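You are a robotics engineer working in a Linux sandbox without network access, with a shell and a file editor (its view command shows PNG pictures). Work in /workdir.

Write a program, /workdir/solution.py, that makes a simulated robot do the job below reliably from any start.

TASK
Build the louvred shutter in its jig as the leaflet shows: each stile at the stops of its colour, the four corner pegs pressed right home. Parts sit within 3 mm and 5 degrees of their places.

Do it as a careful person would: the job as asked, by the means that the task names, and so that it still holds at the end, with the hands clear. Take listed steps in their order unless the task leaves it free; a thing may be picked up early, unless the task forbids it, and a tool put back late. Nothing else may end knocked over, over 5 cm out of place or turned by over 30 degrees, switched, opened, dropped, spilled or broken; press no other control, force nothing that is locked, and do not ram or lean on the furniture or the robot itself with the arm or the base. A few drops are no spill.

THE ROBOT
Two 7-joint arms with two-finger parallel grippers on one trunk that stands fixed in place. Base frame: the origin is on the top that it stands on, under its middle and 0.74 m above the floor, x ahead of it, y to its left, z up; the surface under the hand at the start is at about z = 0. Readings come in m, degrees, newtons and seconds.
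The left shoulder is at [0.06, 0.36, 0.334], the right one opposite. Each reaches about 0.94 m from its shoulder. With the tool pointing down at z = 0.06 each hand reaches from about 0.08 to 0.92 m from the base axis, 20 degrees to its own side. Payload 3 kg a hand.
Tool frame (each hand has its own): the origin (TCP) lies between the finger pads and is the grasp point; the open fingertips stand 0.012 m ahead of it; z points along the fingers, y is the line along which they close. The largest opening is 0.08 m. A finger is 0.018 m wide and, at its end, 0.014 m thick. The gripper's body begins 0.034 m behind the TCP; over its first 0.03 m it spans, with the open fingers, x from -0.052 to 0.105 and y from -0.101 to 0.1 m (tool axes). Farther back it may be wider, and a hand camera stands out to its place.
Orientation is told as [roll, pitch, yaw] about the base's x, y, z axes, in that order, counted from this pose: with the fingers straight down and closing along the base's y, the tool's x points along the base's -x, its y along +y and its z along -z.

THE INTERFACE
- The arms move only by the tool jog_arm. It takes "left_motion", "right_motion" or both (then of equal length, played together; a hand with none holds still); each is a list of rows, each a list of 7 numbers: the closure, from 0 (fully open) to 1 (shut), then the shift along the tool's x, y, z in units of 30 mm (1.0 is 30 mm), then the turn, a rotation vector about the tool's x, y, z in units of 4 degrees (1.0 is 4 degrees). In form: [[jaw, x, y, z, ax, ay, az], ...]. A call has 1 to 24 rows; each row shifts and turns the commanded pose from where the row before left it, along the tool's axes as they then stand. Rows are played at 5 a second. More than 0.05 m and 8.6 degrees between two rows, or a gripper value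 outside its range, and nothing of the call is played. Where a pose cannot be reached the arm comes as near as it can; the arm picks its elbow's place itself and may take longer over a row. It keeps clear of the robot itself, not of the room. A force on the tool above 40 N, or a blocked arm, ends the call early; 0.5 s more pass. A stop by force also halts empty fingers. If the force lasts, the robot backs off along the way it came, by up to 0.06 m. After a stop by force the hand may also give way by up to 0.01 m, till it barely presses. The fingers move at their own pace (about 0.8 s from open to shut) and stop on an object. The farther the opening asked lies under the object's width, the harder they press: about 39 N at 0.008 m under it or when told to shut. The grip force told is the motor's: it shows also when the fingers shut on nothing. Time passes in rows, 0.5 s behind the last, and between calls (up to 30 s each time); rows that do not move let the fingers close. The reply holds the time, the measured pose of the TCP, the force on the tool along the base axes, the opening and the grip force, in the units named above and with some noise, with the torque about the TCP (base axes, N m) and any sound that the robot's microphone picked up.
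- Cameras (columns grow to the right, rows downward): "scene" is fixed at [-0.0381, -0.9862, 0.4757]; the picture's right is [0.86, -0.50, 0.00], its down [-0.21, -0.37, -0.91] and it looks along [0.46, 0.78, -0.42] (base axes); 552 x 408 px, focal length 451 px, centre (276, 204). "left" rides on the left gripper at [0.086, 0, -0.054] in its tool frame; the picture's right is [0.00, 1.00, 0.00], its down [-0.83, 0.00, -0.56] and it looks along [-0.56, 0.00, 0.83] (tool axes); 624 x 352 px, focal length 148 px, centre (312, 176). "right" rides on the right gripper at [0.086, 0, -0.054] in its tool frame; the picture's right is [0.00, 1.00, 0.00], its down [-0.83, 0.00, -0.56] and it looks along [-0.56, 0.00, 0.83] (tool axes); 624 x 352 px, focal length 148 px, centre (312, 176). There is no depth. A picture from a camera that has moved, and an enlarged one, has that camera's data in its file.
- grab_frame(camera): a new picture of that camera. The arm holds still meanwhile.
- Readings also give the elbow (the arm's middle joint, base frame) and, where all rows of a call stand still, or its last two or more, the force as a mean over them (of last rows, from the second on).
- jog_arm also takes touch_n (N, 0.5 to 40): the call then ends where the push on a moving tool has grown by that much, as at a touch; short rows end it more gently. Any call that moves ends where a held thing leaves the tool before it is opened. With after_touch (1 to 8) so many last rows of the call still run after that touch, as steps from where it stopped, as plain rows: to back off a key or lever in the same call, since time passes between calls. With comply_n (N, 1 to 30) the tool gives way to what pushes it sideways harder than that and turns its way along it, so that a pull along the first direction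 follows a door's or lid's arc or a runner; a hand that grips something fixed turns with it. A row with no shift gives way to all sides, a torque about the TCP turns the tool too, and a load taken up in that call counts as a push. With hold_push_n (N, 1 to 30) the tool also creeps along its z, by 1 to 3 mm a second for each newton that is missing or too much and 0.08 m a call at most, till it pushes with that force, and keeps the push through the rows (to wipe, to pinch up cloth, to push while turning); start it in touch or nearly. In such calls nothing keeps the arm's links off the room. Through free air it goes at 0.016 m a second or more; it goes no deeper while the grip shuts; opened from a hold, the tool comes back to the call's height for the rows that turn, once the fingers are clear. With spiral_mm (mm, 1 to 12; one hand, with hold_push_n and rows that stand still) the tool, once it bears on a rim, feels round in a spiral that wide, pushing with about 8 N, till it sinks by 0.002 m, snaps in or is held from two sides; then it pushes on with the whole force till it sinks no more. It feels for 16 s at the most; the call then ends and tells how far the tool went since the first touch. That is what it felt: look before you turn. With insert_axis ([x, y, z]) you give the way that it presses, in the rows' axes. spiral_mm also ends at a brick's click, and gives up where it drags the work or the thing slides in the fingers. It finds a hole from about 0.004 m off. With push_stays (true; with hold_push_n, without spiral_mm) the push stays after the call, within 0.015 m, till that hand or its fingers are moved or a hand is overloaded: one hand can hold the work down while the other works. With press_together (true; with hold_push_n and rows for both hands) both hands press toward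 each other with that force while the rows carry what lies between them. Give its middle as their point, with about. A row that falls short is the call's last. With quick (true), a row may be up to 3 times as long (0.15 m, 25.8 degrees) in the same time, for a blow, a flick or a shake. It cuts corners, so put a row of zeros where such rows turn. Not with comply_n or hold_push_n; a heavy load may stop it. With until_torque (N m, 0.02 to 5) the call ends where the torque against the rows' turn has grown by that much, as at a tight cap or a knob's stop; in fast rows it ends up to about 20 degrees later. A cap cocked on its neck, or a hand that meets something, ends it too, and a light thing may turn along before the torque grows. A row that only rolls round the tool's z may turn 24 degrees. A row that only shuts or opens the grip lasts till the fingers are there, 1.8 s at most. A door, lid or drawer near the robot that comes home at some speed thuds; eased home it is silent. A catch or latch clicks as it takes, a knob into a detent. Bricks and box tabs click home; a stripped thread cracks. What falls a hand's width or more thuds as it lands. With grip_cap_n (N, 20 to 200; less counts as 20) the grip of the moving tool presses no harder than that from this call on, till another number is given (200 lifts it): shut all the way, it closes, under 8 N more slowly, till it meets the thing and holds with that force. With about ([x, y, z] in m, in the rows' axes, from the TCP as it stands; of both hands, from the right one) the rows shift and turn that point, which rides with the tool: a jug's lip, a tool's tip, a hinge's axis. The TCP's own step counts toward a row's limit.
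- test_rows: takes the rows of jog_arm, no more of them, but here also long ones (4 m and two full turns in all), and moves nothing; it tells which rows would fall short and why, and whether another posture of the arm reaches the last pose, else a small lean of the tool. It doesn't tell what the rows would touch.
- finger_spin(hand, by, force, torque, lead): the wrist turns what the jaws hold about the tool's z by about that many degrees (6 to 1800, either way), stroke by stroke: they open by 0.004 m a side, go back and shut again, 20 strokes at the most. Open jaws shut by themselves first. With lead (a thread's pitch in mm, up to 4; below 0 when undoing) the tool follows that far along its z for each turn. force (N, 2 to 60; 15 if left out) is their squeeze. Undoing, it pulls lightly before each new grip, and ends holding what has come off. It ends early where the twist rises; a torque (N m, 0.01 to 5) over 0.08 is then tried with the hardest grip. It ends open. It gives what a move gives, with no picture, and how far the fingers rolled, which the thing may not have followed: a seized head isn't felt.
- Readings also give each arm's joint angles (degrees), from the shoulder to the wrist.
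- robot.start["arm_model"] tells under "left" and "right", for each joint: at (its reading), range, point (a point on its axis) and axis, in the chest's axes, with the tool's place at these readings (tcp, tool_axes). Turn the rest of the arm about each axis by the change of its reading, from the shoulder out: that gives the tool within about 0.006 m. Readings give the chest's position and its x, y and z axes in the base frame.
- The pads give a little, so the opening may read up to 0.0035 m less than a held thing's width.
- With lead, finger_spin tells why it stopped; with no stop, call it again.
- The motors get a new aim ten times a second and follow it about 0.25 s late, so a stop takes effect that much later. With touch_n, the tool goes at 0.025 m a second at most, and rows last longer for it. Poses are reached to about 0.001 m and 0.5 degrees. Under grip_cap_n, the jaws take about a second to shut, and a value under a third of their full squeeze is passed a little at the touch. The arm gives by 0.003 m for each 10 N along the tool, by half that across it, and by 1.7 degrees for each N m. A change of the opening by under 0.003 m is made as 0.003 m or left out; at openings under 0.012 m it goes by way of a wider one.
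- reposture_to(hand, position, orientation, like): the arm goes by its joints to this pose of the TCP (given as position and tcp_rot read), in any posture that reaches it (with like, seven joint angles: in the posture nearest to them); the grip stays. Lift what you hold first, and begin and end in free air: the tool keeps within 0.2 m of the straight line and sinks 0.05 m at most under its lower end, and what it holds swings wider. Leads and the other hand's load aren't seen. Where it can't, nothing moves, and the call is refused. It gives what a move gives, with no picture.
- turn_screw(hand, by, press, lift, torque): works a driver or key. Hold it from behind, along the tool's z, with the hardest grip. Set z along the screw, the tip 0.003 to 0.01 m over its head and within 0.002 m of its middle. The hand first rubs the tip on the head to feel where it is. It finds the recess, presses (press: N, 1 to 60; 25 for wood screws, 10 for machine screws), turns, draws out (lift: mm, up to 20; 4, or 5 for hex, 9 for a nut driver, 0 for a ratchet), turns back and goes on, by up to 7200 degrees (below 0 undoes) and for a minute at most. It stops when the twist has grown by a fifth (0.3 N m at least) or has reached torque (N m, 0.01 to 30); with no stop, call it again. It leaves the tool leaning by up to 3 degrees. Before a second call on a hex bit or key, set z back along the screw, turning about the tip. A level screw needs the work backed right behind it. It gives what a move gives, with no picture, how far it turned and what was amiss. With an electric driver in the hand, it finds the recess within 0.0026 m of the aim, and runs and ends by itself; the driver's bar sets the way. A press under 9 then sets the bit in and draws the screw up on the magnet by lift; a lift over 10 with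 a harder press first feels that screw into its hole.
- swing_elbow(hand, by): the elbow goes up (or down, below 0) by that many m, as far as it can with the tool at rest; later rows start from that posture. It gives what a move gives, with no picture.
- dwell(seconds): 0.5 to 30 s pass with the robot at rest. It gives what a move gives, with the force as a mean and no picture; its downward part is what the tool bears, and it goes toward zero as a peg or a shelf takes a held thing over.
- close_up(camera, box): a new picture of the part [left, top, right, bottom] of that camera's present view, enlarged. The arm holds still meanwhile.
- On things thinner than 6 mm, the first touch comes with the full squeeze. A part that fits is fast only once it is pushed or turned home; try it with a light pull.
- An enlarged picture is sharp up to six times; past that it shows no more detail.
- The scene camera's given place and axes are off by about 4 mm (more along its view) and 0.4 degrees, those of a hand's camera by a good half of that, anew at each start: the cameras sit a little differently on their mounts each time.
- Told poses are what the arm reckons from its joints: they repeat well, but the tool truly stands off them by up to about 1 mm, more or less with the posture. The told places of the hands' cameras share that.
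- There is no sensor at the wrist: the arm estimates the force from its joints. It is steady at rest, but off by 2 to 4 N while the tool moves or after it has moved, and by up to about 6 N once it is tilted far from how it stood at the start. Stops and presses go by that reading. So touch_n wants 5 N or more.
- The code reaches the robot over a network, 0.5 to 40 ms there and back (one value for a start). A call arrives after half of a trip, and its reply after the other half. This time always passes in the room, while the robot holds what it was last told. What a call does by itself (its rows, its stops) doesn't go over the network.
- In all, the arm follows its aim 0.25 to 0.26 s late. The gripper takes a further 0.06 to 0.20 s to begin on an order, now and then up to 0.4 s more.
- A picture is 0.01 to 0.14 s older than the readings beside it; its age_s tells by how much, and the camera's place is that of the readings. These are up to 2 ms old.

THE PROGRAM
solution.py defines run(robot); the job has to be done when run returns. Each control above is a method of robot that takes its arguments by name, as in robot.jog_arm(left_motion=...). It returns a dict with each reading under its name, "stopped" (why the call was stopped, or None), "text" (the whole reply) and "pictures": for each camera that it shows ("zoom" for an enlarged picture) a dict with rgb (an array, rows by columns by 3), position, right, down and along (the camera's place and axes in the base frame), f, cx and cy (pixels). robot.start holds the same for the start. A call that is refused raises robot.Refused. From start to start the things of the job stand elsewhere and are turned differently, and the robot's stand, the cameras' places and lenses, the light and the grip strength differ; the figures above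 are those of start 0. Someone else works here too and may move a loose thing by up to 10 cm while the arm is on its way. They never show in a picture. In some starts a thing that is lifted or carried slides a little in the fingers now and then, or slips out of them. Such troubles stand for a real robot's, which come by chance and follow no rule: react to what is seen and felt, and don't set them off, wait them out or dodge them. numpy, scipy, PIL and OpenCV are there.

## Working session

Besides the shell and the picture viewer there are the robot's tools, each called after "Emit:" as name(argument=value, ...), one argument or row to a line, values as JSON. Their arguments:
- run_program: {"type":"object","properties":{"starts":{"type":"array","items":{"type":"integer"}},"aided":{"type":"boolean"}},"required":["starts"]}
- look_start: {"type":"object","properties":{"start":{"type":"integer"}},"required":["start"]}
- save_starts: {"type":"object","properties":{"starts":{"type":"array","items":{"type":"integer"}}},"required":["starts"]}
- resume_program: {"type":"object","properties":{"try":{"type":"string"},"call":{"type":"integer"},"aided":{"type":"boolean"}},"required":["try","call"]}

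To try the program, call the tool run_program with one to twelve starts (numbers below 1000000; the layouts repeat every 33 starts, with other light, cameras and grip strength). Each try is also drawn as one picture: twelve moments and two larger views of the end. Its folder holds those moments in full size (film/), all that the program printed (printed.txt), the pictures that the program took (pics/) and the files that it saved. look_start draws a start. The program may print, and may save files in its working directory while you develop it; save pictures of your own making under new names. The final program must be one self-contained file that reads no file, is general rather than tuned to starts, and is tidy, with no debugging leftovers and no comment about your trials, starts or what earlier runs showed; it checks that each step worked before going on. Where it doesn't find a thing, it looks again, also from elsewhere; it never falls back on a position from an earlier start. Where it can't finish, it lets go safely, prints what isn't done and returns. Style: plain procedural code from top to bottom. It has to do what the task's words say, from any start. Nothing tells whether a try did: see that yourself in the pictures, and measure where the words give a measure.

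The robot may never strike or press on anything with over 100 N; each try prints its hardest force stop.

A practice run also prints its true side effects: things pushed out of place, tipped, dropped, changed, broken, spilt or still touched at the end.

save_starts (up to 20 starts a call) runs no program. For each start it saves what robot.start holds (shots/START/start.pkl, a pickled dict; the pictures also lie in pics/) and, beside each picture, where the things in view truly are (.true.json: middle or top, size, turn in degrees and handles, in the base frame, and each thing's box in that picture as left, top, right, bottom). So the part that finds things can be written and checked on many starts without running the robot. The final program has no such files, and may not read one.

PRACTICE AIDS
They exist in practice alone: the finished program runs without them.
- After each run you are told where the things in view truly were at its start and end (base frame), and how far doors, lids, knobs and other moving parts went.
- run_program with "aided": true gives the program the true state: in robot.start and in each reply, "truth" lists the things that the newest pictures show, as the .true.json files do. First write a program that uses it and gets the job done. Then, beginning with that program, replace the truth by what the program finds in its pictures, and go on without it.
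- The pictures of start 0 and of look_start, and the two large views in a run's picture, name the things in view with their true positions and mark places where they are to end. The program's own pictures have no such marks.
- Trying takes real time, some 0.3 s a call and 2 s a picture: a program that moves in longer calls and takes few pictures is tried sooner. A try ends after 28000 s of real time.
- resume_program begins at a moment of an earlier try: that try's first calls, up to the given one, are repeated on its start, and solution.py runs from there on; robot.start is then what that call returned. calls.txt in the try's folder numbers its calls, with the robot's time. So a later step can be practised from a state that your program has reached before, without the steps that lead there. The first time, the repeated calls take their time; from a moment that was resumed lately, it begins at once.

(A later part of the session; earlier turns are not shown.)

```bash
cd /workdir && cat src/50_planning.py
```

```text
# ---------------------------------------------------------------- keeping clear and within reach

def hand_points(opening):
    """Points on the outside of the fingers, the gripper, its camera and the wrist, in the tool's frame."""
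    half = opening / 2
    points = [(x, half + y, z) for y in (0.001, 0.0055, 0.01, 0.0145)
              for x, z in ((0.002, 0.012), (0.006, 0.012), (0.009, 0.009), (0.009, -0.007))]
    points += [(0.011, half + 0.02, -0.018), (0.011, half + 0.026, -0.03)]
    points += [(0.016, y, -0.036) for y in np.linspace(0, 0.092, 9)]
    points += [(0.016, 0.098, -0.04), (0.018, 0.101, -0.047), (0.02, 0.101, -0.07), (0.02, 0.104, -0.12)]
    points = [(a * x, b * y, z) for x, y, z in points for a in (-1, 1) for b in (-1, 1)]
    points += [(x, y, z) for y in (-0.02, 0, 0.02)
               for x, z in ((-0.052, -0.046), (-0.052, -0.085), (0.074, -0.058), (0.09, -0.048), (0.107, -0.068))]
    points += [(radius * np.cos(a), radius * np.sin(a), z) for a in np.arange(8) * np.pi / 4
               for radius, z in ((0.09, -0.13), (0.06, -0.2), (0.06, -0.29))]
    return np.array(points)


def hand_solids(tool, opening):
    solids = gripper_solids(opening, 0)[1:]
    solids += [block((-0.021, -0.104, -0.12), (0.021, 0.104, -0.036)),
               block((-0.052, -0.02, -0.09), (0.107, 0.02, -0.046)),
               block((-0.075, -0.075, -0.3), (0.075, 0.075, -0.1))]
    return placed(solids, tool)


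def giver_solids(part):
    """The hand that holds the part, if any does."""
    if not part["hand"]:
        return []
    grip = inverse(part["held"])
    return hand_solids(part["pose"] @ grip, span(part, grip))


def solids_of(parts):
    return [solid for part in parts for solid in placed(MODELS[part["kind"]]["solids"], part["pose"])]


def surroundings(*without):
    return FIXED + solids_of(part for part in PARTS if not any(part is other for other in without))


def polar(hand, pose):
    """Radius, bearing and height of the tool about the shoulder, its unwrapped yaw, and its lean."""
    x, y, _ = pose[:3, 3] - SHOULDER[hand]
    bearing = np.degrees(np.arctan2(y, x))
    upright = pose @ DOWN
    yaw = np.degrees(np.arctan2(upright[1, 0] - upright[0, 1], upright[0, 0] + upright[1, 1]))
    middle = bearing - 45 * SIDE[hand]
    yaw = middle + (yaw - middle + 180) % 360 - 180
    lean = Rotation.from_matrix((turn("z", -yaw) @ upright)[:3, :3]).as_rotvec()
    return np.r_[np.hypot(x, y), bearing, pose[2, 3], yaw, lean]


def from_polar(hand, place):
    radius, bearing, z, yaw = place[:4]
    x, y = SHOULDER[hand][:2] + radius * np.array([np.cos(np.radians(bearing)), np.sin(np.radians(bearing))])
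    return twist([x, y, z, 0, 0, np.radians(yaw)]) @ twist(np.r_[0, 0, 0, place[4:]]) @ DOWN


def reachable(hand, pose):
    """Whether the arm takes this pose with its elbow up: not folded, stretched, twisted or across the trunk."""
    inward = SHOULDER[hand] - apply(pose, (0, 0, -0.207))
    toward = inward * (1, 1, 0) - pose[:3, 2] * (pose[:2, 2] @ inward[:2])
    stretch = np.linalg.norm(inward - 0.088 * toward / np.linalg.norm(toward))
    _, bearing, _, yaw = polar(hand, pose)[:4]
    across = inward[1] * SIDE[hand]
    return (0.224 < stretch < 0.69 and abs(yaw - bearing + 45 * SIDE[hand]) < 152
            and (across < 0.25 or -inward[0] > 0.23 * across))


def route(hand, start, goal, step, swing, rise, bulge, window):
    """A way round the shoulder: raised, bulged outward, swinging and turning within windows of its length."""
    first, last = polar(hand, start), polar(hand, goal)
    shares = np.linspace(0, 1, 61)
    places = first + shares[:, None] * (last - first)
    places[:, 3:] = first[3:] + ramp(shares, *window)[:, None] * (last - first)[3:]
    places[:, 1] = first[1] + ramp(shares, *swing) * (last - first)[1]
    places[:, 0] += bulge * np.sin(np.pi * shares)
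    if rise is not None:
        places[:, 2] = max(first[2], last[2]) + rise
        places = np.vstack([first, places, last])
    change = np.diff(places, axis=0)
    distance = np.linalg.norm(change[:, :3] * [1, np.radians(places[:, 0].max()), 1], axis=1)
    angle = np.hypot(change[:, 3], np.degrees(np.linalg.norm(change[:, 4:], axis=1)))
    rows = np.r_[0, np.cumsum(np.maximum(distance / step, angle / (190 * step)) + 1e-9)]
    return [from_polar(hand, [np.interp(share * rows[-1], rows, column) for column in places.T])
            for share in eased(rows[-1])]


def travel(robot, hand, goal, load=None):
    """Take the hand, and the part that it carries, to the goal by a free way. Gives why it failed, or None."""
    points, step = hand_points(max(JAWS[hand], NOW[hand + "_opening"])), 0.04
    if load:
        points, step = np.vstack([points, apply(load["held"], MODELS[load["kind"]]["hull"])]), 0.025
    solids = surroundings(load) + hand_solids(tool_pose(OTHER[hand]), NOW[OTHER[hand] + "_opening"])
    wanted = min([0.012] + [clearance(apply(pose, points), solids) - 0.001 for pose in (AIM[hand], goal)])
    best, room = None, min(0.002, wanted)
    windows = ((0, 1), (0, 0.6), (0.4, 1))
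    for manner in itertools.product(windows, (None, 0, 0.03, 0.08, 0.16), (0, 0.04, -0.05, 0.08, -0.11), windows):
        poses = route(hand, AIM[hand], goal, step, *manner)
        gap = clearance(np.vstack([apply(pose, points) for pose in poses]), solids)
        if gap >= room and all(reachable(hand, pose) for pose in poses[2:-2]):
            best, room = poses, gap
            if gap >= wanted:
                break
    if best is None:
        return "no free way"
    return play(robot, hand, best + [goal] * 2)


def unwind(robot, hand, load=None):
    """Bring the arm back to its easy posture, in free air, once it has wound itself up."""
    upper_arm, forearm = np.abs(NOW[hand + "_joint angles"])[[2, 4]]
    place = [0.4, 0.36 * SIDE[hand], 0.2]
    if upper_arm < 30 and forearm < 120:
        return
    if travel(robot, hand, pointing(place, 0, 15), load) in (None, FELL_SHORT) and AIM[hand][2, 3] > 0.17:
        with contextlib.suppress(robot.Refused):
            note(robot.reposture_to(hand=hand, position=place, orientation=[0, 15, 0], like=[0, -15, 0, 155, 0, 56, 0]))
        AIM[hand] = tool_pose(hand)


def park(robot, hand):
    goal = pointing((0.42, 0.52 * SIDE[hand], 0.32), 0, 15)
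    if apart(AIM[hand], goal)[0] > 0.02:
        unwind(robot, hand)
        travel(robot, hand, goal)


def make_room(robot, hand):
    if not holds(OTHER[hand]):
        park(robot, OTHER[hand])


def approach(robot, hand, goal, opening):
    """Bring the empty hand to the goal, with the other one out of the way. Tells whether it got there."""
    make_room(robot, hand)
    unwind(robot, hand)
    JAWS[hand] = opening
    return not travel(robot, hand, goal)


def viewpoints(hand, target, distance, yaws, pitches):
    """Those poses, with the hand's camera that far from the target and aimed at it, that are free and within reach."""
    poses = [pointing((0, 0, 0), yaw, pitch) for yaw in yaws for pitch in pitches]
    poses = [shift(*(target - apply(pose @ LENS[hand]["mount"], (0, 0, distance)))) @ pose for pose in poses]
    return [pose for pose in poses
            if reachable(hand, pose) and clearance(apply(pose, hand_points(WIDE)), surroundings()) > 0.025]


def look_from(robot, hand, target, distance, yaw=0.0, pitch=34.0):
    """Point the hand's camera at the target from that far, at about that pitch. Tells whether it got there."""
    make_room(robot, hand)
    poses = viewpoints(hand, target, distance, [yaw], np.arange(pitch, -12, -6))
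    return bool(poses) and not travel(robot, hand, poses[0])


def look_round(robot, hand, points, distance):
    """Pictures of these points from three sides that lie far apart."""
    def spanned(poses):
        a, b, c = [(pose @ LENS[hand]["mount"])[:3, 3] for pose in poses]
        return np.linalg.norm(np.cross(b - a, c - a))

    make_room(robot, hand)
    unwind(robot, hand)
    poses = viewpoints(hand, np.mean(points, 0), distance, range(-120, 121, 30), (6, 20, 34, 50))
    return [picture(robot, hand, points) for pose in max(itertools.combinations(poses, 3), key=spanned, default=poses)
            if not travel(robot, hand, pose)]


def middle_of(kind):
    return shift(z=MODELS[kind]["size"][2] / 2)


def between_pads(part):
    """The pose that the pads will give the part, rolled upright about its upper edge, and the way to lift it."""
    if part["hand"]:
        return part["pose"], part["pose"][:3, 2]
    height = np.abs(MODELS[part["kind"]]["size"] @ part["lie"][:3, 2])
    top = part["pose"] @ middle_of(part["kind"]) @ part["lie"] @ shift(z=max(0.0, height / 2 - 0.004))
    roll, pitch, yaw = Rotation.from_matrix(top[:3, :3]).as_euler("xyz", degrees=True)
    level = shift(*top[:3, 3]) @ turn("xyz", (np.clip(roll, -15, 15) * (abs(roll) > 8), pitch * part["fallen"], yaw))
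    return level @ inverse(top) @ part["pose"], level[:3, 2]


def meetings(hand, kind, grip):
    """Poses in which this hand can hold out a part, taken by its side, with its top toward the other hand."""
    poses, slant = [], np.eye(4)
    for top in (1, -1) if MODELS[kind]["period"] == 180 else (1,):
        rotation, _ = Rotation.align_vectors([(0, SIDE[hand], 1), (0, -SIDE[hand], 1)], [-grip[:3, 2], (0, 0, top)])
        slant[:3, :3] = rotation.as_matrix()
        poses += [shift(0.38, 0, 0.2) @ turn("z", swing) @ turn("y", 20) @ slant @ inverse(middle_of(kind))
                  for swing in (0, -30, 30)]
    return poses


def held_out(part, hand, pose, tool):
    """The part, in this pose and in that hand, as the other hand finds it: with its top free."""
    part = dict(part, hand=hand, **topmost(part["kind"], pose, [UPRIGHT]))
    return dict(part, held=inverse(tool) @ part["pose"])


def grip_options(part, seat):
    """All grips within reach, the easiest first: (hand, grip, way, the tool's pose at taking and at giving)."""
    kind, tipped = part["kind"], part["lie"] is not UPRIGHT
    height, offsets = (SIDE_GRIPS if tipped else GRIPS)[kind]
    frame = middle_of(kind) @ part["lie"] if tipped else UPRIGHT
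    yaws = range(0, 360, 30) if kind == "peg" and not tipped else (0, 180)
    pose, up = between_pads(part)
    options = []
    for hand, offset, yaw, pitch in itertools.product(SIDE, offsets, yaws, (0, 6, 12, 18, 22, 26, 30, -6, -12, -17)):
        grip = frame @ pointing((offset, 0, height + 0.004 * np.sin(np.radians(abs(pitch)))), yaw, pitch)
        taking = pose @ grip
        if hand == part["hand"] or not all(reachable(hand, shift(*(up * rise)) @ taking) for rise in (0, 0.04, 0.08)):
            continue
        for way in meetings(hand, kind, grip) if tipped else MODELS[kind]["turns"]:
            giving = way @ grip if tipped else entry(kind, JIG[hand] @ seat) @ way @ grip
            if all(reachable(hand, shift(z=rise) @ giving) for rise in (0, 0.06)):
                first, last = polar(hand, taking), polar(hand, giving)
                rolls = [abs(place[3] - place[1] + 30 * SIDE[hand]) for place in (first, last)]
                cost = abs(offset) / 0.02 + max(pitch / 15, -pitch / 6) + (rolls[0] + 1.5 * rolls[1]) / 120
                cost += 10 * first[0] + (3 * abs(way[0, 2] + giving[0, 2]) if tipped else 40 * abs(way[1, 2]))
                options.append((cost, (hand, grip, way, taking, giving)))
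    return [option for _, option in sorted(options, key=lambda item: item[0])]


def room_for(tool, opening, away, solids):
    """The hand's clearance in this pose and just off it."""
    points = apply(tool, hand_points(opening))
    return clearance(np.vstack([points + rise * np.array(away) for rise in (0.001, 0.012, 0.024)]), solids)


def choose_grip(part, seat):
    """The hand, the tool's pose in the part's frame and the part's turn in its seat; None if nothing fits.

    For a part that lies on its side, the pose in which it is to be handed over stands for the turn.
    """
    solids, beside, up = surroundings(part) + RACKS, giver_solids(part), between_pads(part)[1]
    best, room = None, -0.002
    for hand, grip, way, taking, giving in grip_options(part, seat):
        gap = min(room_for(taking, span(part, grip) + 0.012, up, solids + beside),
                  room_for(giving, span(part, grip) + 0.007, (0, 0, 1), solids))
        if gap < room + 0.0003 or blocked(taking):
            continue
        if part["lie"] is UPRIGHT or choose_grip(held_out(part, hand, way, giving), seat):
            best, room = (hand, grip, way), gap
            if gap > (0.015 if beside else 0.002):
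                break
    return best


def blocked(tool):
    """Whether a grip in about this pose has already failed."""
    return any(np.less(apart(tool, other), (0.008, 25)).all() for other in BLOCKED)


def span(part, grip):
    return np.linalg.norm(grip[:3, 1] * MODELS[part["kind"]]["size"])


def choose_pinch(part):
    """Any way to get hold of a fallen part: the hand, the tool's pose, the way up and the opening; or None.

    The pads turn what lies aslant between them into line; a peg may also be held by its ends.
    """
    kind, solids = part["kind"], surroundings(part) + RACKS
    size = np.abs(MODELS[kind]["size"] @ part["lie"][:3, :3])
    if kind == "peg":
        ways = [(abs(slant - 90) / 40 + 100 * abs(x), turn("z", slant) @ shift(x))
                for slant in range(0, 180, 10) for x in (0, -0.005, 0.005)]
    else:
        ways = [(abs(roll) / 20 + 4 * abs(share), turn("x", roll) @ shift(share * size[0]))
                for roll in range(-75, 76, 15) for share in (0, -0.15, 0.15, -0.3, 0.3, -0.43, 0.43)]
    options = []
    for (cost, way), yaw, pitch, hand in itertools.product(ways, (0, 180), (0, 8, 16, 26, -8, -20), SIDE):
        frame = part["pose"] @ middle_of(kind) @ part["lie"] @ way
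        tool, up = frame @ pointing((0, 0, 0.01), yaw, pitch), frame[:3, 2]
        opening = size @ np.abs(way[:3, 1]) + 0.012
        if all(reachable(hand, shift(*up * rise) @ tool) for rise in (0, 0.08)) and not blocked(tool):
            points = np.vstack([apply(tool, hand_points(opening)) + rise * up for rise in (0.002, 0.014, 0.026)])
            gap = min(clearance(points, solids), 0.005)
            if min(gap, points[:, 2].min()) > -0.001:
                options.append((cost + abs(pitch) / 30 - 500 * gap, hand, tool, up, opening))
    return min(options, key=lambda option: option[0])[1:] if options else None


def sliding_way(part, seat):
    """The shortest row of poses through which the part can be slid to where a hand can take it, or None."""
    start = shift(*(part["pose"] @ middle_of(part["kind"]))[:3, 3]) @ turn("z", heading(part["pose"] @ part["lie"]))
    own = inverse(start) @ part["pose"]
    rim = apply(shift(z=0.004) @ own, MODELS[part["kind"]]["hull"])
    solids = [solid for solid in surroundings(part) + RACKS if clearance(start[None, :3, 3], [solid]) < 0.3]
    room = min(0.0, clearance(apply(start, rim), solids)) - 0.0005
    steps = [shift(x) @ turn("z", angle) for angle in (0, -4, 4) for x in (0.012, -0.012)]
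    steps += [shift(y=0.006), shift(y=-0.006)]
    ways, seen, tried = [[start]], set(), set()
    for way in itertools.islice(ways, 4000):
        for pose in [way[-1] @ step for step in steps]:
            place = np.array([pose[0, 3] / 0.006, pose[1, 3] / 0.006, heading(pose) / 8])
            cell, patch = tuple(place.round()), tuple((place / 4).round())
            if cell in seen or abs(pose[1, 3]) > 0.58 or clearance(apply(pose, rim), solids) < room:
                continue
            seen.add(cell)
            ways.append(way + [pose])
            if patch not in tried and all(choose_grip(dict(part, pose=end @ own), seat) for end in ways[-1][-3::2]):
                return ways[-1]
            tried.add(patch)
    return None


def entry(kind, seat):
    """Where a part is let go: a slat steeply in the mouths of its grooves, anything else in its seat."""
    if kind != "slat":
        return seat
    return seat @ shift(z=GROOVE_LENGTH - 0.0055) @ turn("x", SLAT_TILT - GROOVE_SLANT) @ shift(z=-0.003)
```

```bash
cd /workdir && cat src/60_finding.py
```

```text
# ---------------------------------------------------------------- finding things

def hull_of(part):
    return apply(part["pose"], MODELS[part["kind"]]["hull"])


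def find_jig(robot):
    for target in ((0.37, 0.0), (0.45, 0.15), (0.45, -0.15)):
        if look_from(robot, "left", (*target, 0), 0.42):
            views = [picture(robot, "left")]
            for pose, _ in scan(views, MODELS["jig"], (0.15, 0.6, -0.3, 0.3), range(-45, 46, 2), 0.003, 2):
                pose, backing = fit(views, MODELS["jig"], pose, (0.02, 0.02, 0.005, 0.3, 0.3, 5), (0.01, 0.006, 0.004))
                if backing > 0.6:
                    return pose
    return None


def find_leaflet(robot, jig):
    for aside in (0.0, 0.15, -0.15):
        if look_from(robot, "left", apply(jig, (0.2, aside, 0.05)), 0.36, pitch=10):
            views = [picture(robot, "left")]
            for pose, score in scan(views, MODELS["leaflet"], (0.3, 0.8, -0.4, 0.4), range(-30, 31, 2), 0.003, 1):
                pose, _ = fit(views, MODELS["leaflet"], pose, ON_TOP, (0.008, 0.004, 0.003), surroundings())
                if score > 0.4:
                    return pose
    return None


def calibrate(robot, hand, guess):
    """Fit the camera's place on its mount, and the jig's pose, to pictures of the jig from all round."""
    model, views, x = MODELS["jig"], [], np.zeros(12)
    spread = np.r_[0.01, 0.01, 0.001, 0.001, 0.001, 0.05, [0.003] * 3, [0.005] * 3]

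    def relative(x, view):
        return inverse(view["told"] @ twist(x[6:])) @ guess @ twist(x[:6])

    for distance, yaw, pitch in ((0.33, 0, 38), (0.24, 70, 0), (0.27, 165, 15), (0.24, 90, 38), (0.24, 0, 0)):
        if not look_from(robot, hand, guess[:3, 3], distance, -yaw * SIDE[hand], pitch):
            continue
        views += [picture(robot, hand, apply(guess, corners((-0.135, y), (0.135, 0), STOPS))) for y in (-0.19, 0.19)]
        for reach in (0.008, 0.004, 0.002, 0.001):
            matches = [match_edges(view, model, guess @ twist(x[:6]), [], reach) for view in views]
            matches = [match for match in matches if match]
            x = adjust(matches, relative, x, spread, reach)
            MOUNT[hand], JIG[hand] = twist(x[6:]), guess @ twist(x[:6])
    return len(views) >= 6 and support(matches, JIG[hand]) > 0.55


def missing(kind):
    return sum(name == kind for name, _ in SEATS) - sum(part["kind"] == kind for part in PARTS)


def model_of(part):
    return MODELS["flat slat" if part["kind"] == "slat" and part["lie"] is not UPRIGHT else part["kind"]]


def new_part(kind, pose):
    """lie: which side is up; fallen: it has left its first place; hand: what holds it; seat: which one it fills."""
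    return dict(kind=kind, pose=pose, lie=UPRIGHT, fallen=False, hand=None, seat=None)


def spot(robot, hand, kinds, area):
    """Note the parts of these kinds that the hand's camera sees and that aren't known yet."""
    wide = picture(robot, hand, corners(area[::2], area[1::2], 0.02))
    for kind in kinds:
        model, thin = MODELS[kind], kind in ("slat", "peg")
        if not missing(kind):
            continue
        yaws = np.arange(0, model["period"], 1.0 if thin else 2.5)
        for pose, score in scan([wide], model, area, yaws, 0.0015 if thin else 0.003, 10, model.get("level", 0.0)):
            part = new_part(kind, pose)
            if score < (0.5 if thin else 0.3) or not missing(kind) or taken(part):
                continue
            views = [picture(robot, hand, hull_of(part))]
            reaches = (0.003, 0.002, 0.001) if thin else (0.008, 0.004, 0.002, 0.001)
            part["pose"], backing = fit(views, model, pose, ON_TOP, reaches, screens(part))
            if backing > 0.55 and in_sight(views[0], hull_of(part), []).mean() > 0.8 and not taken(part):
                PARTS.append(part)


def topmost(kind, pose, lies):
    """Of the poses that look alike and of these sides, the two that face upward most."""
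    alike, lie = max(itertools.product(MODELS[kind]["alike"], lies), key=lambda pair: (pose @ pair[0] @ pair[1])[2, 2])
    return dict(pose=pose @ middle_of(kind) @ alike @ inverse(middle_of(kind)), lie=lie)


def fallen_part(kind, pose):
    lies = [UPRIGHT, turn("y", 90)] if kind == "peg" else [UPRIGHT, turn("x", 90), turn("x", -90)]
    return dict(new_part(kind, pose), fallen=True, **topmost(kind, pose, lies))


def strays(views, colour, area):
    """Clouds of points, the largest first, that show this colour from all sides though no known part explains it."""
    grid = np.moveaxis(np.mgrid[area[0]:area[1]:0.003, area[2]:area[3]:0.003, 0.002:0.12:0.003], 0, 3)
    coloured = np.array([sample(colour_map(view, colour), project(view, grid).reshape(len(grid), -1, 2)).ravel() > 0
                         for view in views])
    likely = coloured.sum(0) >= 2
    points, votes = grid.reshape(-1, 3)[likely], 0
    similar = solids_of(part for part in PARTS if MODELS[part["kind"]]["colour"] == colour)
    for view, matching in zip(views, coloured[:, likely]):
        eye = camera(view)[:3, 3]
        explained = hidden(2 * points - eye, eye, [solid + (0, 0, 0, 0.002) for solid in similar])
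        votes = votes + in_sight(view, points, surroundings()) * np.where(matching, np.where(explained, 0.5, 1), -2)
    likely[likely] = votes >= 2
    labels, _ = ndimage.label(likely.reshape(grid.shape[:3]), np.ones((3, 3, 3)))
    sizes = np.bincount(labels.ravel())
    return [grid[labels == label] for label in np.argsort(-sizes) if label and sizes[label] > 15]


def fallen_guesses(views, kind, area):
    """Poses in which a part of this kind may lie: as it was laid out, or along any stray streak of its colour."""
    model, length = MODELS[kind], max(MODELS[kind]["size"])
    laid_out = scan(views, model, area, range(0, model["period"], 2), 0.002, 8, model.get("level", 0.0))
    guesses = [pose for pose, _ in laid_out if not taken(new_part(kind, pose))][:2]
    streaks = []
    for cloud in strays(views, model["colour"], np.add(area, np.multiply(length / 2, (-1, 1, -1, 1)))):
        middle = cloud.mean(0)
        axis = np.linalg.eigh(np.cov(cloud.T))[1][:, -1]
        low, high = np.percentile((cloud - middle) @ axis, (0.5, 99.5))
        pose = shift(*middle) @ turn("yz", np.degrees([-np.arcsin(axis[2]), np.arctan2(axis[1], axis[0])]))
        places = [(low + high) / 2] if high - low > 0.95 * length else [low + length / 2, high - length / 2]
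        if 0.4 * length < high - low < 1.4 * length:
            streaks.append([pose @ shift(x, 0, z) for x in places for z in (0, -0.008)])
    along = (turn("y", 90) if kind == "peg" else UPRIGHT) @ inverse(middle_of(kind))
    ends = (0,) if model["period"] == 180 else (0, 180)
    return guesses + [pose @ turn("xz", angles) @ along
                      for poses in streaks[:3] for pose in poses for angles in itertools.product(model["rolls"], ends)]


def rests(part):
    """Whether the part lies on the bench or on something known, rather than under the bench or in mid air."""
    lowest = hull_of(part)[:, 2].min()
    return lowest > -0.004 and min(lowest, clearance(hull_of(part), surroundings() + RACKS)) < 0.01


def best_fit(views, kind, guesses, reaches, roll=20):
    """The part as it fits the pictures best, in a place that is free, and its support."""
    spread = (0.02, 0.02, 0.02, roll, 20, 20)
    fits = [fit(views, model_of(fallen_part(kind, guess)), guess, spread, reaches, surroundings()) for guess in guesses]
    parts = [(fallen_part(kind, pose), backing) for pose, backing in fits]
    possible = [(part, backing) for part, backing in parts if not taken(part) and rests(part)]
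    return max(possible, key=lambda item: item[1], default=(None, 0.0))


def end_for_end(part, pose):
    middle = middle_of(part["kind"]) @ part["lie"]
    return pose @ middle @ turn("z", 180) @ inverse(middle)


def check_peg(views, part):
    """Turn a lying peg end for end if its outline tapers at the head. Tells whether it has a peg's colour."""
    axis = apply(part["pose"], [(0, 0, z) for z in np.linspace(-0.004, 0.064, 136)])
    widths, tapers = [], []
    for view in views:
        across = np.cross(part["pose"][:3, 2], camera(view)[:3, 3] - axis[0])
        strip = axis[:, None] + np.linspace(-0.006, 0.006, 25)[:, None] * across / np.linalg.norm(across)
        width = sample(colour_map(view, "peg"), project(view, strip)).clip(0).mean(1)
        share = ramp(width, 0, np.median(width) + 1e-6)
        widths.append(width.mean())
        tapers.append(share[:28] @ (1 - share[:28]) - share[-28:] @ (1 - share[-28:]))
    if part["lie"] is not UPRIGHT and np.median(tapers) < 0:
        part["pose"] = end_for_end(part, part["pose"])
    return np.median(widths) > 0.2


def spot_fallen(robot, hand, kind, x, y):
    """Look round this place for a part that may lie on its side, aslant or on top of other things."""
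    area, reach = (x - 0.14, x + 0.14, y - 0.14, y + 0.14), max(MODELS[kind]["size"]) / 4
    views = look_round(robot, hand, corners(area[::2], area[1::2], 0.02, -reach), 0.33)
    if len(views) < 2:
        return
    part, backing = best_fit(views, kind, fallen_guesses(views, kind, area), (0.008, 0.005, 0.003, 0.0015))
    if backing < 0.3:
        return
    near = look_round(robot, hand, np.vstack([hull_of(part) + margin for margin in (-0.012, 0.012)]), 0.2 + reach)
    views, level = (near + views)[:4], between_pads(part)[0]
    flat = model_of(part) is MODELS["flat slat"] and apart(level, part["pose"])[1] < 8
    guesses = [shift(z=z) @ end for pose in ([level] if flat else [level, part["pose"]])
               for end in (pose, end_for_end(part, pose)) for z in (0, -0.003, 0.003)]
    part, backing = best_fit(views, kind, guesses, (0.003, 0.0015, 0.001, 0.0007), 0.2 if flat else 20)
    if backing > 0.45 and (kind != "peg" or check_peg(views, part)):
        PARTS.append(part)


def racked(part):
    return "holder" in MODELS[part["kind"]] and part["lie"] is UPRIGHT


def screens(part):
    """What may hide the part: the things round it, and the holder in which a slat or peg stands."""
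    holder = [block((-1, -1, 0), (1, 1, HOLDERS))] if racked(part) and not part["fallen"] else []
    return surroundings(part) + holder + giver_solids(part)


def taken(part):
    """Whether a known thing already fills the part's place."""
    core = [(x, 0, z) for x in (-0.3, -0.1, 0.1, 0.3) for z in (0.06, 0.5, 0.9)]
    return clearance(apply(part["pose"], np.multiply(core, MODELS[part["kind"]]["size"])), surroundings()) < 0


def survey(robot, stations):
    for hand, x, y in stations:
        kinds = [kind for kind in GRIPS if missing(kind)]
        if kinds and look_from(robot, hand, (x + 0.04, y, 0), 0.4):
            spot(robot, hand, kinds, (x - 0.2, x + 0.2, y - 0.27, y + 0.27))


def search(robot, part):
    """Forget where the part and its loose neighbours were, and look for them: near by first, then everywhere."""
    x, y, _ = part["pose"][:3, 3]
    PARTS[:] = [other for other in PARTS if other is not part]
    hand = "left" if y > 0.1 else "right"
    JAWS.update(left=WIDE, right=WIDE)
    if part["fallen"] or racked(part):
        spot_fallen(robot, hand, part["kind"], x, y)
    if missing(part["kind"]):
        PARTS[:] = [other for other in PARTS
                    if other["seat"] is not None or apart(other["pose"], part["pose"])[0] > 0.12]
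        survey(robot, [(hand, x, y), (hand, x + 0.08, y - 0.1 * SIDE[hand])] + STATIONS)


def comb(robot, kind):
    """Look all over the bench for a missing part, however it may lie. Tells whether one turned up."""
    count = missing(kind)
    survey(robot, STATIONS)
    for hand, x, y in sorted(STATIONS, key=lambda station: station[0] == "left"):
        if missing(kind) == count > 0:
            spot_fallen(robot, hand, kind, x, y)
    return missing(kind) < count


def find_everything(robot):
    for hand in SIDE:
        SHOULDER[hand] = np.add(NOW["chest position"], robot.start["arm_model"][hand]["point"][0])
        column = block((-0.2, -0.075, 0), (0.075, 0.075, 0.42))
        cut = block((-0.2, -0.2, 0), (0.075, 0.075, 0.42))
        FIXED.extend(placed([np.vstack([column, placed([cut], turn("z", -45))[0]])], shift(*SHOULDER[hand][:2])))
        move(robot, hand, shift(z=max(0.0, 0.34 - AIM[hand][2, 3])) @ AIM[hand])
    FIXED.append(block((BENCH_DEPTH, -2, 0), (2, 2, 2)))
    jig = find_jig(robot)
    if jig is None:
        return "the jig wasn't found"
    leaflet = find_leaflet(robot, jig)
    if leaflet is not None:
        FIXED.extend(placed(MODELS["leaflet"]["solids"], leaflet))
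    for hand in SIDE:
        if not calibrate(robot, hand, jig):
            return "the jig couldn't be measured"
        if hand == "left":
            FIXED.extend(placed(MODELS["jig"]["solids"], JIG[hand]))
        survey(robot, [station for station in STATIONS[:5] if station[0] == hand])
    survey(robot, STATIONS[5:])
    for part in PARTS:
        RACKS.extend(placed(MODELS[part["kind"]].get("holder", []), part["pose"]))
        HOMES.extend((part["kind"], part["pose"] @ turn("z", angle)) for angle in (0, 180))
    return None
```

```bash
cd /workdir && cat src/70_job.py
```

```text
# ---------------------------------------------------------------- the job

def pictures_of(robot, hand, part):
    """Pictures of the part and a margin round it: of each half by itself, if it is long."""
    hull = np.vstack([MODELS[part["kind"]]["hull"] + (x, 0, 0) for x in (-0.014, 0.014)])
    if part["kind"] == "peg":
        return [picture(robot, hand, apply(part["pose"], np.vstack([hull, hull[:, (1, 0, 2)]])), 5)]
    middle = apply(inverse(part["pose"]), tool_pose(hand)[:3, 3])[0].clip(-0.06, 0.06)
    return [picture(robot, hand, apply(part["pose"], hull[side * (hull[:, 0] - middle) > 0.015])) for side in (-1, 1)]


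def track(views, part, spread, solids, pivots=(0,), slides=(0, -1, 1, -2, 2)):
    """Fit the part anew, also pivoted in the pads or further along its length. Tells whether it was recognised."""
    model, tool, best = model_of(part), views[0]["tool"], (None, 0.0)
    reaches = (0.005, 0.003, 0.0015, 0.0007)
    searches = [reaches, (0.02, 0.014, 0.009) + reaches]
    if part["kind"] in ("slat", "peg"):
        searches = [(0.0025, 0.0015, 0.0007, 0.0005)]
    for pivot, along, reaches in itertools.product(pivots, slides, searches):
        if best[1] > (0.6 if pivot else 0.7):
            break
        guess = tool @ turn("y", pivot) @ inverse(tool) @ part["pose"] @ shift(along * 1.5 * searches[0][0])
        best = max(best, fit(views, model, guess, spread, reaches, solids), key=lambda item: item[1])
    if best[1] > 0.45:
        part["pose"] = best[0]
    return best[1] > 0.45


def grasp(robot, hand, goal, up, flat):
    """Lower the open fingers to the goal, for a flat thing till they touch, and shut them. Tells whether they hold."""
    if move(robot, hand, shift(*up * 0.021) @ goal, 0.005, touch_n=12):
        return False
    settle(robot, hand, shift(*up * 0.021) @ goal, 2)
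    if flat:
        move(robot, hand, shift(*up * -0.003) @ goal, 0.0015, touch_n=6)
    else:
        move(robot, hand, goal, 0.005, touch_n=12)
    if apart(tool_pose(hand), goal)[0] < 0.004:
        set_jaws(robot, hand, 0.0)
    return holds(hand)


def pick(robot, hand, part, grip):
    """Take the part from where it lies, or from the other hand, and lift it. Tells whether the hand holds it."""
    SPAN[hand] = span(part, grip)
    pose, up = between_pads(part)
    above = shift(*up * max(0.035, 0.07 - (pose @ grip)[2, 3])) @ pose @ grip
    if not approach(robot, hand, above, SPAN[hand] + 0.012):
        BLOCKED.append(pose @ grip)
        return False
    thin = part["kind"] in ("slat", "peg")
    spread = (0.005, 0.005, 0.0002, 3, 3, 2) if thin and not part["fallen"] else (0.01, 0.01, 0.0005, 0.2, 0.2, 3)
    views = pictures_of(robot, hand, part)
    if not track(views, part, turned_spread(spread, part["lie"]), screens(part)) and not part["fallen"]:
        return False
    pose, up = between_pads(part)
    if not grasp(robot, hand, pose @ grip, up, thin and part["lie"] is not UPRIGHT):
        BLOCKED.extend(pose @ grip @ turn("z", angle) for angle in (0, 180))
        return False
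    giver, part["hand"], part["held"] = part["hand"], hand, inverse(tool_pose(hand)) @ pose
    part["held"][1, 3] -= (part["held"] @ middle_of(part["kind"]))[1, 3]
    if giver:
        let_go(robot, giver)
    move(robot, hand, shift(*up * (0.05 if part["fallen"] else 0.05 - pose[2, 3])) @ AIM[hand], 0.008)
    part["pose"] = tool_pose(hand) @ part["held"]
    make_room(robot, hand)
    return holds(hand)


def turned_spread(spread, axes):
    """A spread that is given along other axes, which stand so in the model's frame."""
    return (np.reshape(spread, (2, 3)) @ np.abs(axes[:3, :3].T)).ravel()


def sight_load(robot, hand, part, pushed=False):
    """Measure how the part sits in the fingers; gives the pictures, or None.

    The height and slope of a slat hardly show from above, so they are sought only after it has been pushed.
    """
    part["pose"] = tool_pose(hand) @ part["held"]
    views = pictures_of(robot, hand, part)
    spread, guesses = turned_spread((0.01, 0.001, 0.005, 0.5, 5, 0.5), part["lie"]), dict(pivots=(0, -5, 5, -10, 10))
    if part["kind"] == "peg":
        spread = (0.004, 0.004, 0.005, 5, 5, 0)
    elif model_of(part) is MODELS["slat"]:
        spread, guesses = spread if pushed else (0.01, 0.001, 0.0002, 0.5, 0.1, 0.5), dict(slides=(0,))
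    if not holds(hand) or not track(views, part, spread, surroundings(part), **guesses):
        return None
    part["held"] = inverse(tool_pose(hand)) @ part["pose"]
    return views


def true_seat(hand, kind, seat, views):
    """The seat in the base frame: for a slat or a peg, as the pictures show its grooves or its hole."""
    seat = JIG[hand] @ seat
    if kind not in HOSTS:
        outward = (seat[:3, 3] - JIG[hand][:3, 3]) * (1, 1, 0)
        return shift(*(outward / np.linalg.norm(outward) * 0.0003)) @ seat
    marks = []
    for host in PARTS:
        if host["seat"] is not None and host["kind"] in HOSTS[kind]:
            model, nominal = MODELS[host["kind"]], JIG[hand] @ SEATS[host["seat"]][1]
            along, across, _ = apply(inverse(nominal), seat[:3, 3])
            if abs(across) < 0.15:
                pose, backing = fit(views, model, nominal, (0.001, 0.001, 0.0005, 0.1, 0.05, 0.1),
                                    (0.0015, 0.001, 0.0005), surroundings(host))
                mark = (along, 0, model["size"][2])
                marks.append([apply(nominal, mark), apply(pose if backing > 0.4 else nominal, mark)])
    before, after = np.array(marks).transpose(1, 0, 2)
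    spin = np.cross(before[-1] - before[0], after[-1] - after[0]) / 0.194 ** 2
    return nudged(seat, np.r_[(after - before).mean(0), spin])


def feel_round(robot, hand, part, pressed):
    """Rub the lightly pressed part to all sides. Gives the sideways shift that frees it from what it met."""
    def feel(*places):
        play(robot, hand, [pressed @ shift(*place) @ inverse(part["held"]) for place in places for _ in range(2)])
        return (inverse(pressed) @ tool_pose(hand) @ part["held"])[:3, 3]

    free = np.zeros(3)
    for axis, stroke in enumerate(0.002 * np.eye(3)[:2]):
        high, low = feel(free + stroke, free - stroke, free + stroke)[axis], feel(free - stroke)[axis]
        free[axis] = np.median([0, low + 0.0005, high - 0.0005]) if high - low > 0.001 else (low + high) / 2
    feel(free)
    return shift(*free)


def lower(robot, hand, part, goal, depth, enough):
    """Feed the part along the goal's z, feeling round where it catches. Tells whether it came within enough."""
    shorts = [1.0, 1.0]
    for _ in range(7):
        move(robot, hand, goal @ shift(z=depth) @ inverse(part["held"]), 0.003, touch_n=8)
        shorts.append((inverse(goal) @ tool_pose(hand) @ part["held"])[2, 3])
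        if shorts[-1] < enough or shorts[-1] > shorts[-3] - 0.001 or not holds(hand):
            break
        goal = goal @ feel_round(robot, hand, part, goal @ shift(z=shorts[-1] - 0.0015))
    return shorts[-1] < enough and holds(hand)


def touch_off(robot, hand, start, direction):
    """Edge the tool from the start in this direction till it moves no further. Gives how far it came."""
    came = [-1.0]
    for asked in np.arange(INSET + PLAY, 0.0068, 0.0007):
        play(robot, hand, [shift(*direction * asked) @ start] * 3)
        came.append((tool_pose(hand)[:3, 3] - start[:3, 3]) @ direction)
        if came[-1] < min(came[-2] + 0.0003, asked - 0.0014):
            break
    return came[-1]


def dip_in(robot, hand, part, goal, outward):
    """Dip one end of a stile or rail between the stops, feel for its stop and level it there. Gives the goal as felt.

    A stile goes in a little inward of its seat and feels for the stops at its side just above the jig's floor.
    """
    length, run_in, stile = MODELS[part["kind"]]["size"][0], FEEDS[part["kind"]][0], "stile" in part["kind"]
    dip = run_in - 0.0015 - length * np.sin(np.radians(DIP_TILT))

    def tool(end, along, height, tilt):
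        heel = shift(end * length / 2, 0, 0.056 - run_in)
        return (shift(*-outward * INSET * stile) @ shift(z=height) @ goal @ shift(end * (along - INSET))
                @ heel @ turn("y", end * tilt) @ inverse(part["held"] @ heel))

    end = 1 if reachable(hand, tool(1, 0, dip, DIP_TILT)) else -1
    settle(robot, hand, tool(end, 0, run_in, DIP_TILT), 1)
    if move(robot, hand, tool(end, 0, dip, DIP_TILT), 0.003, touch_n=8):
        return goal
    stop = touch_off(robot, hand, AIM[hand], end * goal[:3, 0])
    move(robot, hand, tool(end, stop + 0.0002, dip, 0), 0.002, touch_n=8)
    settle(robot, hand, tool(end, stop - PLAY, dip, 0), 2)
    felt = goal @ shift(end * (stop - PLAY - INSET))
    if stile and not move(robot, hand, tool(end, stop - PLAY, 0.009, 0), 0.003, touch_n=8):
        felt = shift(*outward * (touch_off(robot, hand, AIM[hand], outward) - INSET - 0.0002)) @ felt
        move(robot, hand, shift(z=0.009) @ felt @ inverse(part["held"]))
    return felt


def place(robot, hand, part, seat, way):
    """Carry the held part to its seat and feed it in. Tells whether it got there."""
    kind = part["kind"]
    run_in, depth, enough = FEEDS[kind]
    goal = entry(kind, JIG[hand] @ seat) @ way
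    hover = shift(z=run_in + (0.015 if kind in HOSTS else 0.035))
    if travel(robot, hand, goal @ hover @ inverse(part["held"]), part):
        return False
    for pushed in (False, True, True):
        views = sight_load(robot, hand, part, pushed)
        if not views and holds(hand) and not travel(robot, hand, shift(*AIM[hand][:2, 0] * -0.025) @ AIM[hand], part):
            views = sight_load(robot, hand, part, pushed)
        if not views:
            return False
        goal = entry(kind, true_seat(hand, kind, seat, views)) @ way
        outward = np.sign(seat[0, 3]) * JIG[hand][:3, 0]
        if "stile" in kind or kind == "rail":
            goal = dip_in(robot, hand, part, goal, outward)
        else:
            settle(robot, hand, goal @ shift(z=run_in) @ inverse(part["held"]))
        if lower(robot, hand, part, goal, depth, enough):
            if "stile" in kind:
                move(robot, hand, shift(*outward * 0.0012) @ AIM[hand])
            let_go(robot, hand)
            return True
        move(robot, hand, goal @ hover @ inverse(part["held"]), 0.004)
    return False


def let_go(robot, hand):
    if not JAWS[hand]:
        set_jaws(robot, hand, min(WIDE, max(0.013, NOW[hand + "_opening"] + 0.007)))
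    move(robot, hand, AIM[hand] @ shift(z=-0.04), 0.008)


def put_down(robot, hand, part, homes=()):
    """Set the held part down in one of these poses if it is free, else where there is most room."""
    def merit(pose, bonus):
        room = clearance(apply(pose, points), surroundings(part))
        return all(reachable(hand, shift(z=rise) @ pose @ grip) for rise in (0, 0.08)), room + bonus * (room > 0.002)

    model, grip = MODELS[part["kind"]], inverse(part["held"])
    points = np.vstack([model["hull"], apply(grip, hand_points(NOW[hand + "_opening"] + 0.007))])
    ahead, _, down = part["held"][:3, np.argmax(model["size"])]
    level = pointing((0, 0, 0), 0, np.sign(ahead) * np.degrees(np.arcsin(np.clip(down, -0.5, 0.5)))) @ part["held"]
    level[:3, 3] -= (level @ middle_of(part["kind"]))[:3, 3]
    spots = [(shift(x, y * SIDE[hand], 0.02) @ level, 0) for x in (0.48, 0.58) for y in (0.28, 0.42)]
    spot, _ = max(spots + [(home, 1) for home in homes], key=lambda option: merit(*option))
    unwind(robot, hand, part)
    if not travel(robot, hand, shift(z=0.08) @ spot @ grip, part):
        settle(robot, hand, AIM[hand], 2)
    if NOW[hand + "_opening"] > 0.002:
        move(robot, hand, shift(z=0.012 - AIM[hand][2, 3]) @ AIM[hand], 0.003, touch_n=8)


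def press_peg(robot, hand, seat):
    """Press the peg with the shut fingers, firmly and straight. Tells whether it sank to its full depth."""
    top = apply(JIG[hand] @ seat, (0, 0, 0.06))
    poses = [pointing(top, polar(hand, shift(*top))[1], pitch) @ shift(z=-0.012) for pitch in (0, 6, 12)]
    home = next((pose for pose in poses if reachable(hand, shift(z=0.04) @ pose)), poses[-1])
    if not approach(robot, hand, shift(z=0.04) @ home, 0.0):
        return False
    settle(robot, hand, shift(z=0.025) @ home, 1)
    idle = np.array(NOW[hand + "_force"])
    if move(robot, hand, shift(z=-0.005) @ home, 0.002, touch_n=8):
        for _ in range(16):
            push = NOW[hand + "_force"] - idle
            height = tool_pose(hand)[2, 3] - home[2, 3]
            if push[2] > (27 if height < 0.0015 else 34) or height < -0.003:
                break
            step = np.r_[0.00007 * push[:2], -np.clip((31 - push[2]) * 0.0003, 0.001, 0.003)]
            if play(robot, hand, [shift(*(step * share)) @ AIM[hand] for share in (0.5, 1, 1, 1)]):
                break
    height = tool_pose(hand)[2, 3] - home[2, 3]
    move(robot, hand, shift(z=0.04) @ home, 0.008)
    return -0.003 < height < 0.0018


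def sits(robot, hand, part, seat):
    """Look at the part in the jig and tell whether it is in its seat."""
    kind, nominal = part["kind"], JIG[hand] @ seat
    middle = (0, 0, MODELS[kind]["size"][2] / 2)
    model, spread = ("louvre", (0, 0, 0.005, 0, 3, 0)) if kind == "slat" else (kind, (0.003, 0.003, 0.005, 2, 2, 2))
    JAWS[hand] = WIDE
    for yaw, pitch in ((0, 34), (50, 22), (-30, 22), (90, 34)):
        part["pose"] = nominal
        if look_from(robot, hand, apply(nominal, middle), 0.2, -yaw * SIDE[hand], pitch):
            views = pictures_of(robot, hand, part)
            goal = true_seat(hand, kind, seat, views)
            pose, backing = fit(views, MODELS[model], goal, spread, (0.003, 0.0015, 0.0007), surroundings(part))
            distance, angle = apart(pose @ shift(*middle), goal @ shift(*middle))
            if backing > 0.5 and distance < 0.0028 and angle < 2.5:
                return True
    return False


def slide(robot, part, seat):
    """Draw a part that no hand can take to a freer place, with the shut fingertips pressed onto it."""
    way, solids = sliding_way(part, seat) or [], surroundings(part) + RACKS
    length, _, height = np.abs(MODELS[part["kind"]]["size"] @ part["lie"][:3, :3])
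    best, offsets = (None, None, []), length * np.array([0, -0.3, 0.3, -0.42, 0.42])
    for pitch, offset, yaw, hand in itertools.product((0, 15, 30, 40), offsets, range(0, 360, 30), SIDE):
        touch = pointing((offset, 0, height / 2 + 0.005 * np.sin(np.radians(pitch))), yaw, pitch) @ shift(z=-0.012)
        poses = list(itertools.takewhile(
            lambda pose: reachable(hand, pose) and reachable(hand, shift(z=0.06) @ pose)
            and clearance(apply(pose, hand_points(0)), solids) > 0.003, (pose @ touch for pose in way)))
        best = max(best, (hand, touch, poses), key=lambda option: len(option[2]))
    hand, touch, poses = best
    if len(poses) < 2 or not approach(robot, hand, shift(z=0.06) @ poses[0], 0.0):
        return False
    settle(robot, hand, AIM[hand], 2)
    if move(robot, hand, shift(z=-0.006) @ poses[0], 0.003, touch_n=6):
        push = shift(z=AIM[hand][2, 3] - poses[0][2, 3] - 0.0035)
        play(robot, hand, [push @ pose for pose in poses[:1] * 2 + poses + poses[-1:] * 2], touch_n=25)
        part["pose"] = tool_pose(hand) @ inverse(way[0] @ touch) @ part["pose"]
    move(robot, hand, shift(z=0.06) @ AIM[hand], 0.008)
    part["fallen"] = True
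    search(robot, part)
    return True


def fish_out(robot, part):
    """Pinch a part that lies awkwardly in any way that fits, and lay it down where there is room."""
    choice = choose_pinch(part)
    if not choice:
        return False
    hand, tool, up, opening = choice
    BLOCKED.append(tool)
    if approach(robot, hand, shift(*up * 0.07) @ tool, opening):
        grasp(robot, hand, tool, up, True)
        stuck = move(robot, hand, shift(*up * 0.08) @ tool, 0.005, touch_n=15)
        if not stuck and not JAWS[hand] and NOW[hand + "_opening"] > 0.002:
            part["held"] = inverse(tool) @ part["pose"]
            put_down(robot, hand, part)
            part["pose"] = tool_pose(hand) @ part["held"]
        let_go(robot, hand)
        search(robot, part)
    return True


def set_free(robot, part, seat):
    """Try to move a part that can't be taken as it lies. Tells whether there was a way to try."""
    if part["fallen"] and fish_out(robot, part):
        return True
    return part["kind"] != "peg" and not racked(part) and slide(robot, part, seat)


def bring(robot, part, seat, choice):
    """Take the part to its seat, from hand to hand if it lies on its side. After a mishap both hands let go."""
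    hand, grip, way = choice
    held = pick(robot, hand, part, grip)
    by_top = part["lie"] is UPRIGHT
    if held and not by_top:
        held = not travel(robot, hand, way @ grip, part) and sight_load(robot, hand, part)
        part.update(held_out(part, hand, tool_pose(hand) @ part["held"], tool_pose(hand)))
        choice = held and choose_grip(part, seat)
        hand, grip, way = choice or (hand, grip, way)
        held = by_top = choice and pick(robot, hand, part, grip)
    if held and place(robot, hand, part, seat, way):
        part.update(hand=None, fallen=True, pose=JIG[hand] @ seat)
        return hand
    if hand != part["hand"]:
        let_go(robot, hand)
    if part["hand"]:
        hand = part["hand"]
        if holds(hand):
            put_down(robot, hand, part, [pose for kind, pose in HOMES if kind == part["kind"] and by_top])
        part.update(hand=None, fallen=True, pose=tool_pose(hand) @ part["held"])
        let_go(robot, hand)
    return None


def finish(robot, hand, part, seat):
    """Press a peg home, or look at any other part. Tells whether it is in its seat."""
    if part["kind"] == "peg":
        return any(press_peg(robot, hand, seat) for _ in range(3))
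    return sits(robot, hand, part, seat)


def install(robot, number):
    """Bring a part to this seat, beginning anew after each mishap. Tells whether it sits there."""
    kind, seat = SEATS[number]
    BLOCKED.clear()
    for _ in range(16):
        loose = sorted((part for part in PARTS if part["kind"] == kind and part["seat"] is None),
                       key=lambda part: (not part["fallen"], apart(part["pose"], JIG["left"])[0]))
        choices = ((part, choose_grip(part, seat)) for part in loose)
        part, choice = next((pair for pair in choices if pair[1]), (None, None))
        if part is None:
            if not any(set_free(robot, part, seat) for part in loose):
                if not (BLOCKED or comb(robot, kind)):
                    return False
                BLOCKED.clear()
            continue
        lost = missing(kind)
        hand = bring(robot, part, seat, choice)
        if hand and finish(robot, hand, part, seat):
            part["seat"] = number
            return True
        search(robot, part)
        if hand and missing(kind) > lost and not comb(robot, kind):
            return False
    return False


def run(robot):
    wake(robot)
    trouble, done = find_everything(robot), 0
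    while not trouble and done < len(SEATS):
        if install(robot, done):
            done += 1
        else:
            trouble = f"a {SEATS[done][0]} couldn't be brought into its seat"
    for hand in SIDE:
        park(robot, hand)
    if trouble:
        print(f"Not done: {trouble}. Still to go in:", ", ".join(kind for kind, _ in SEATS[done:]))
    else:
        print("The shutter is built.")
```

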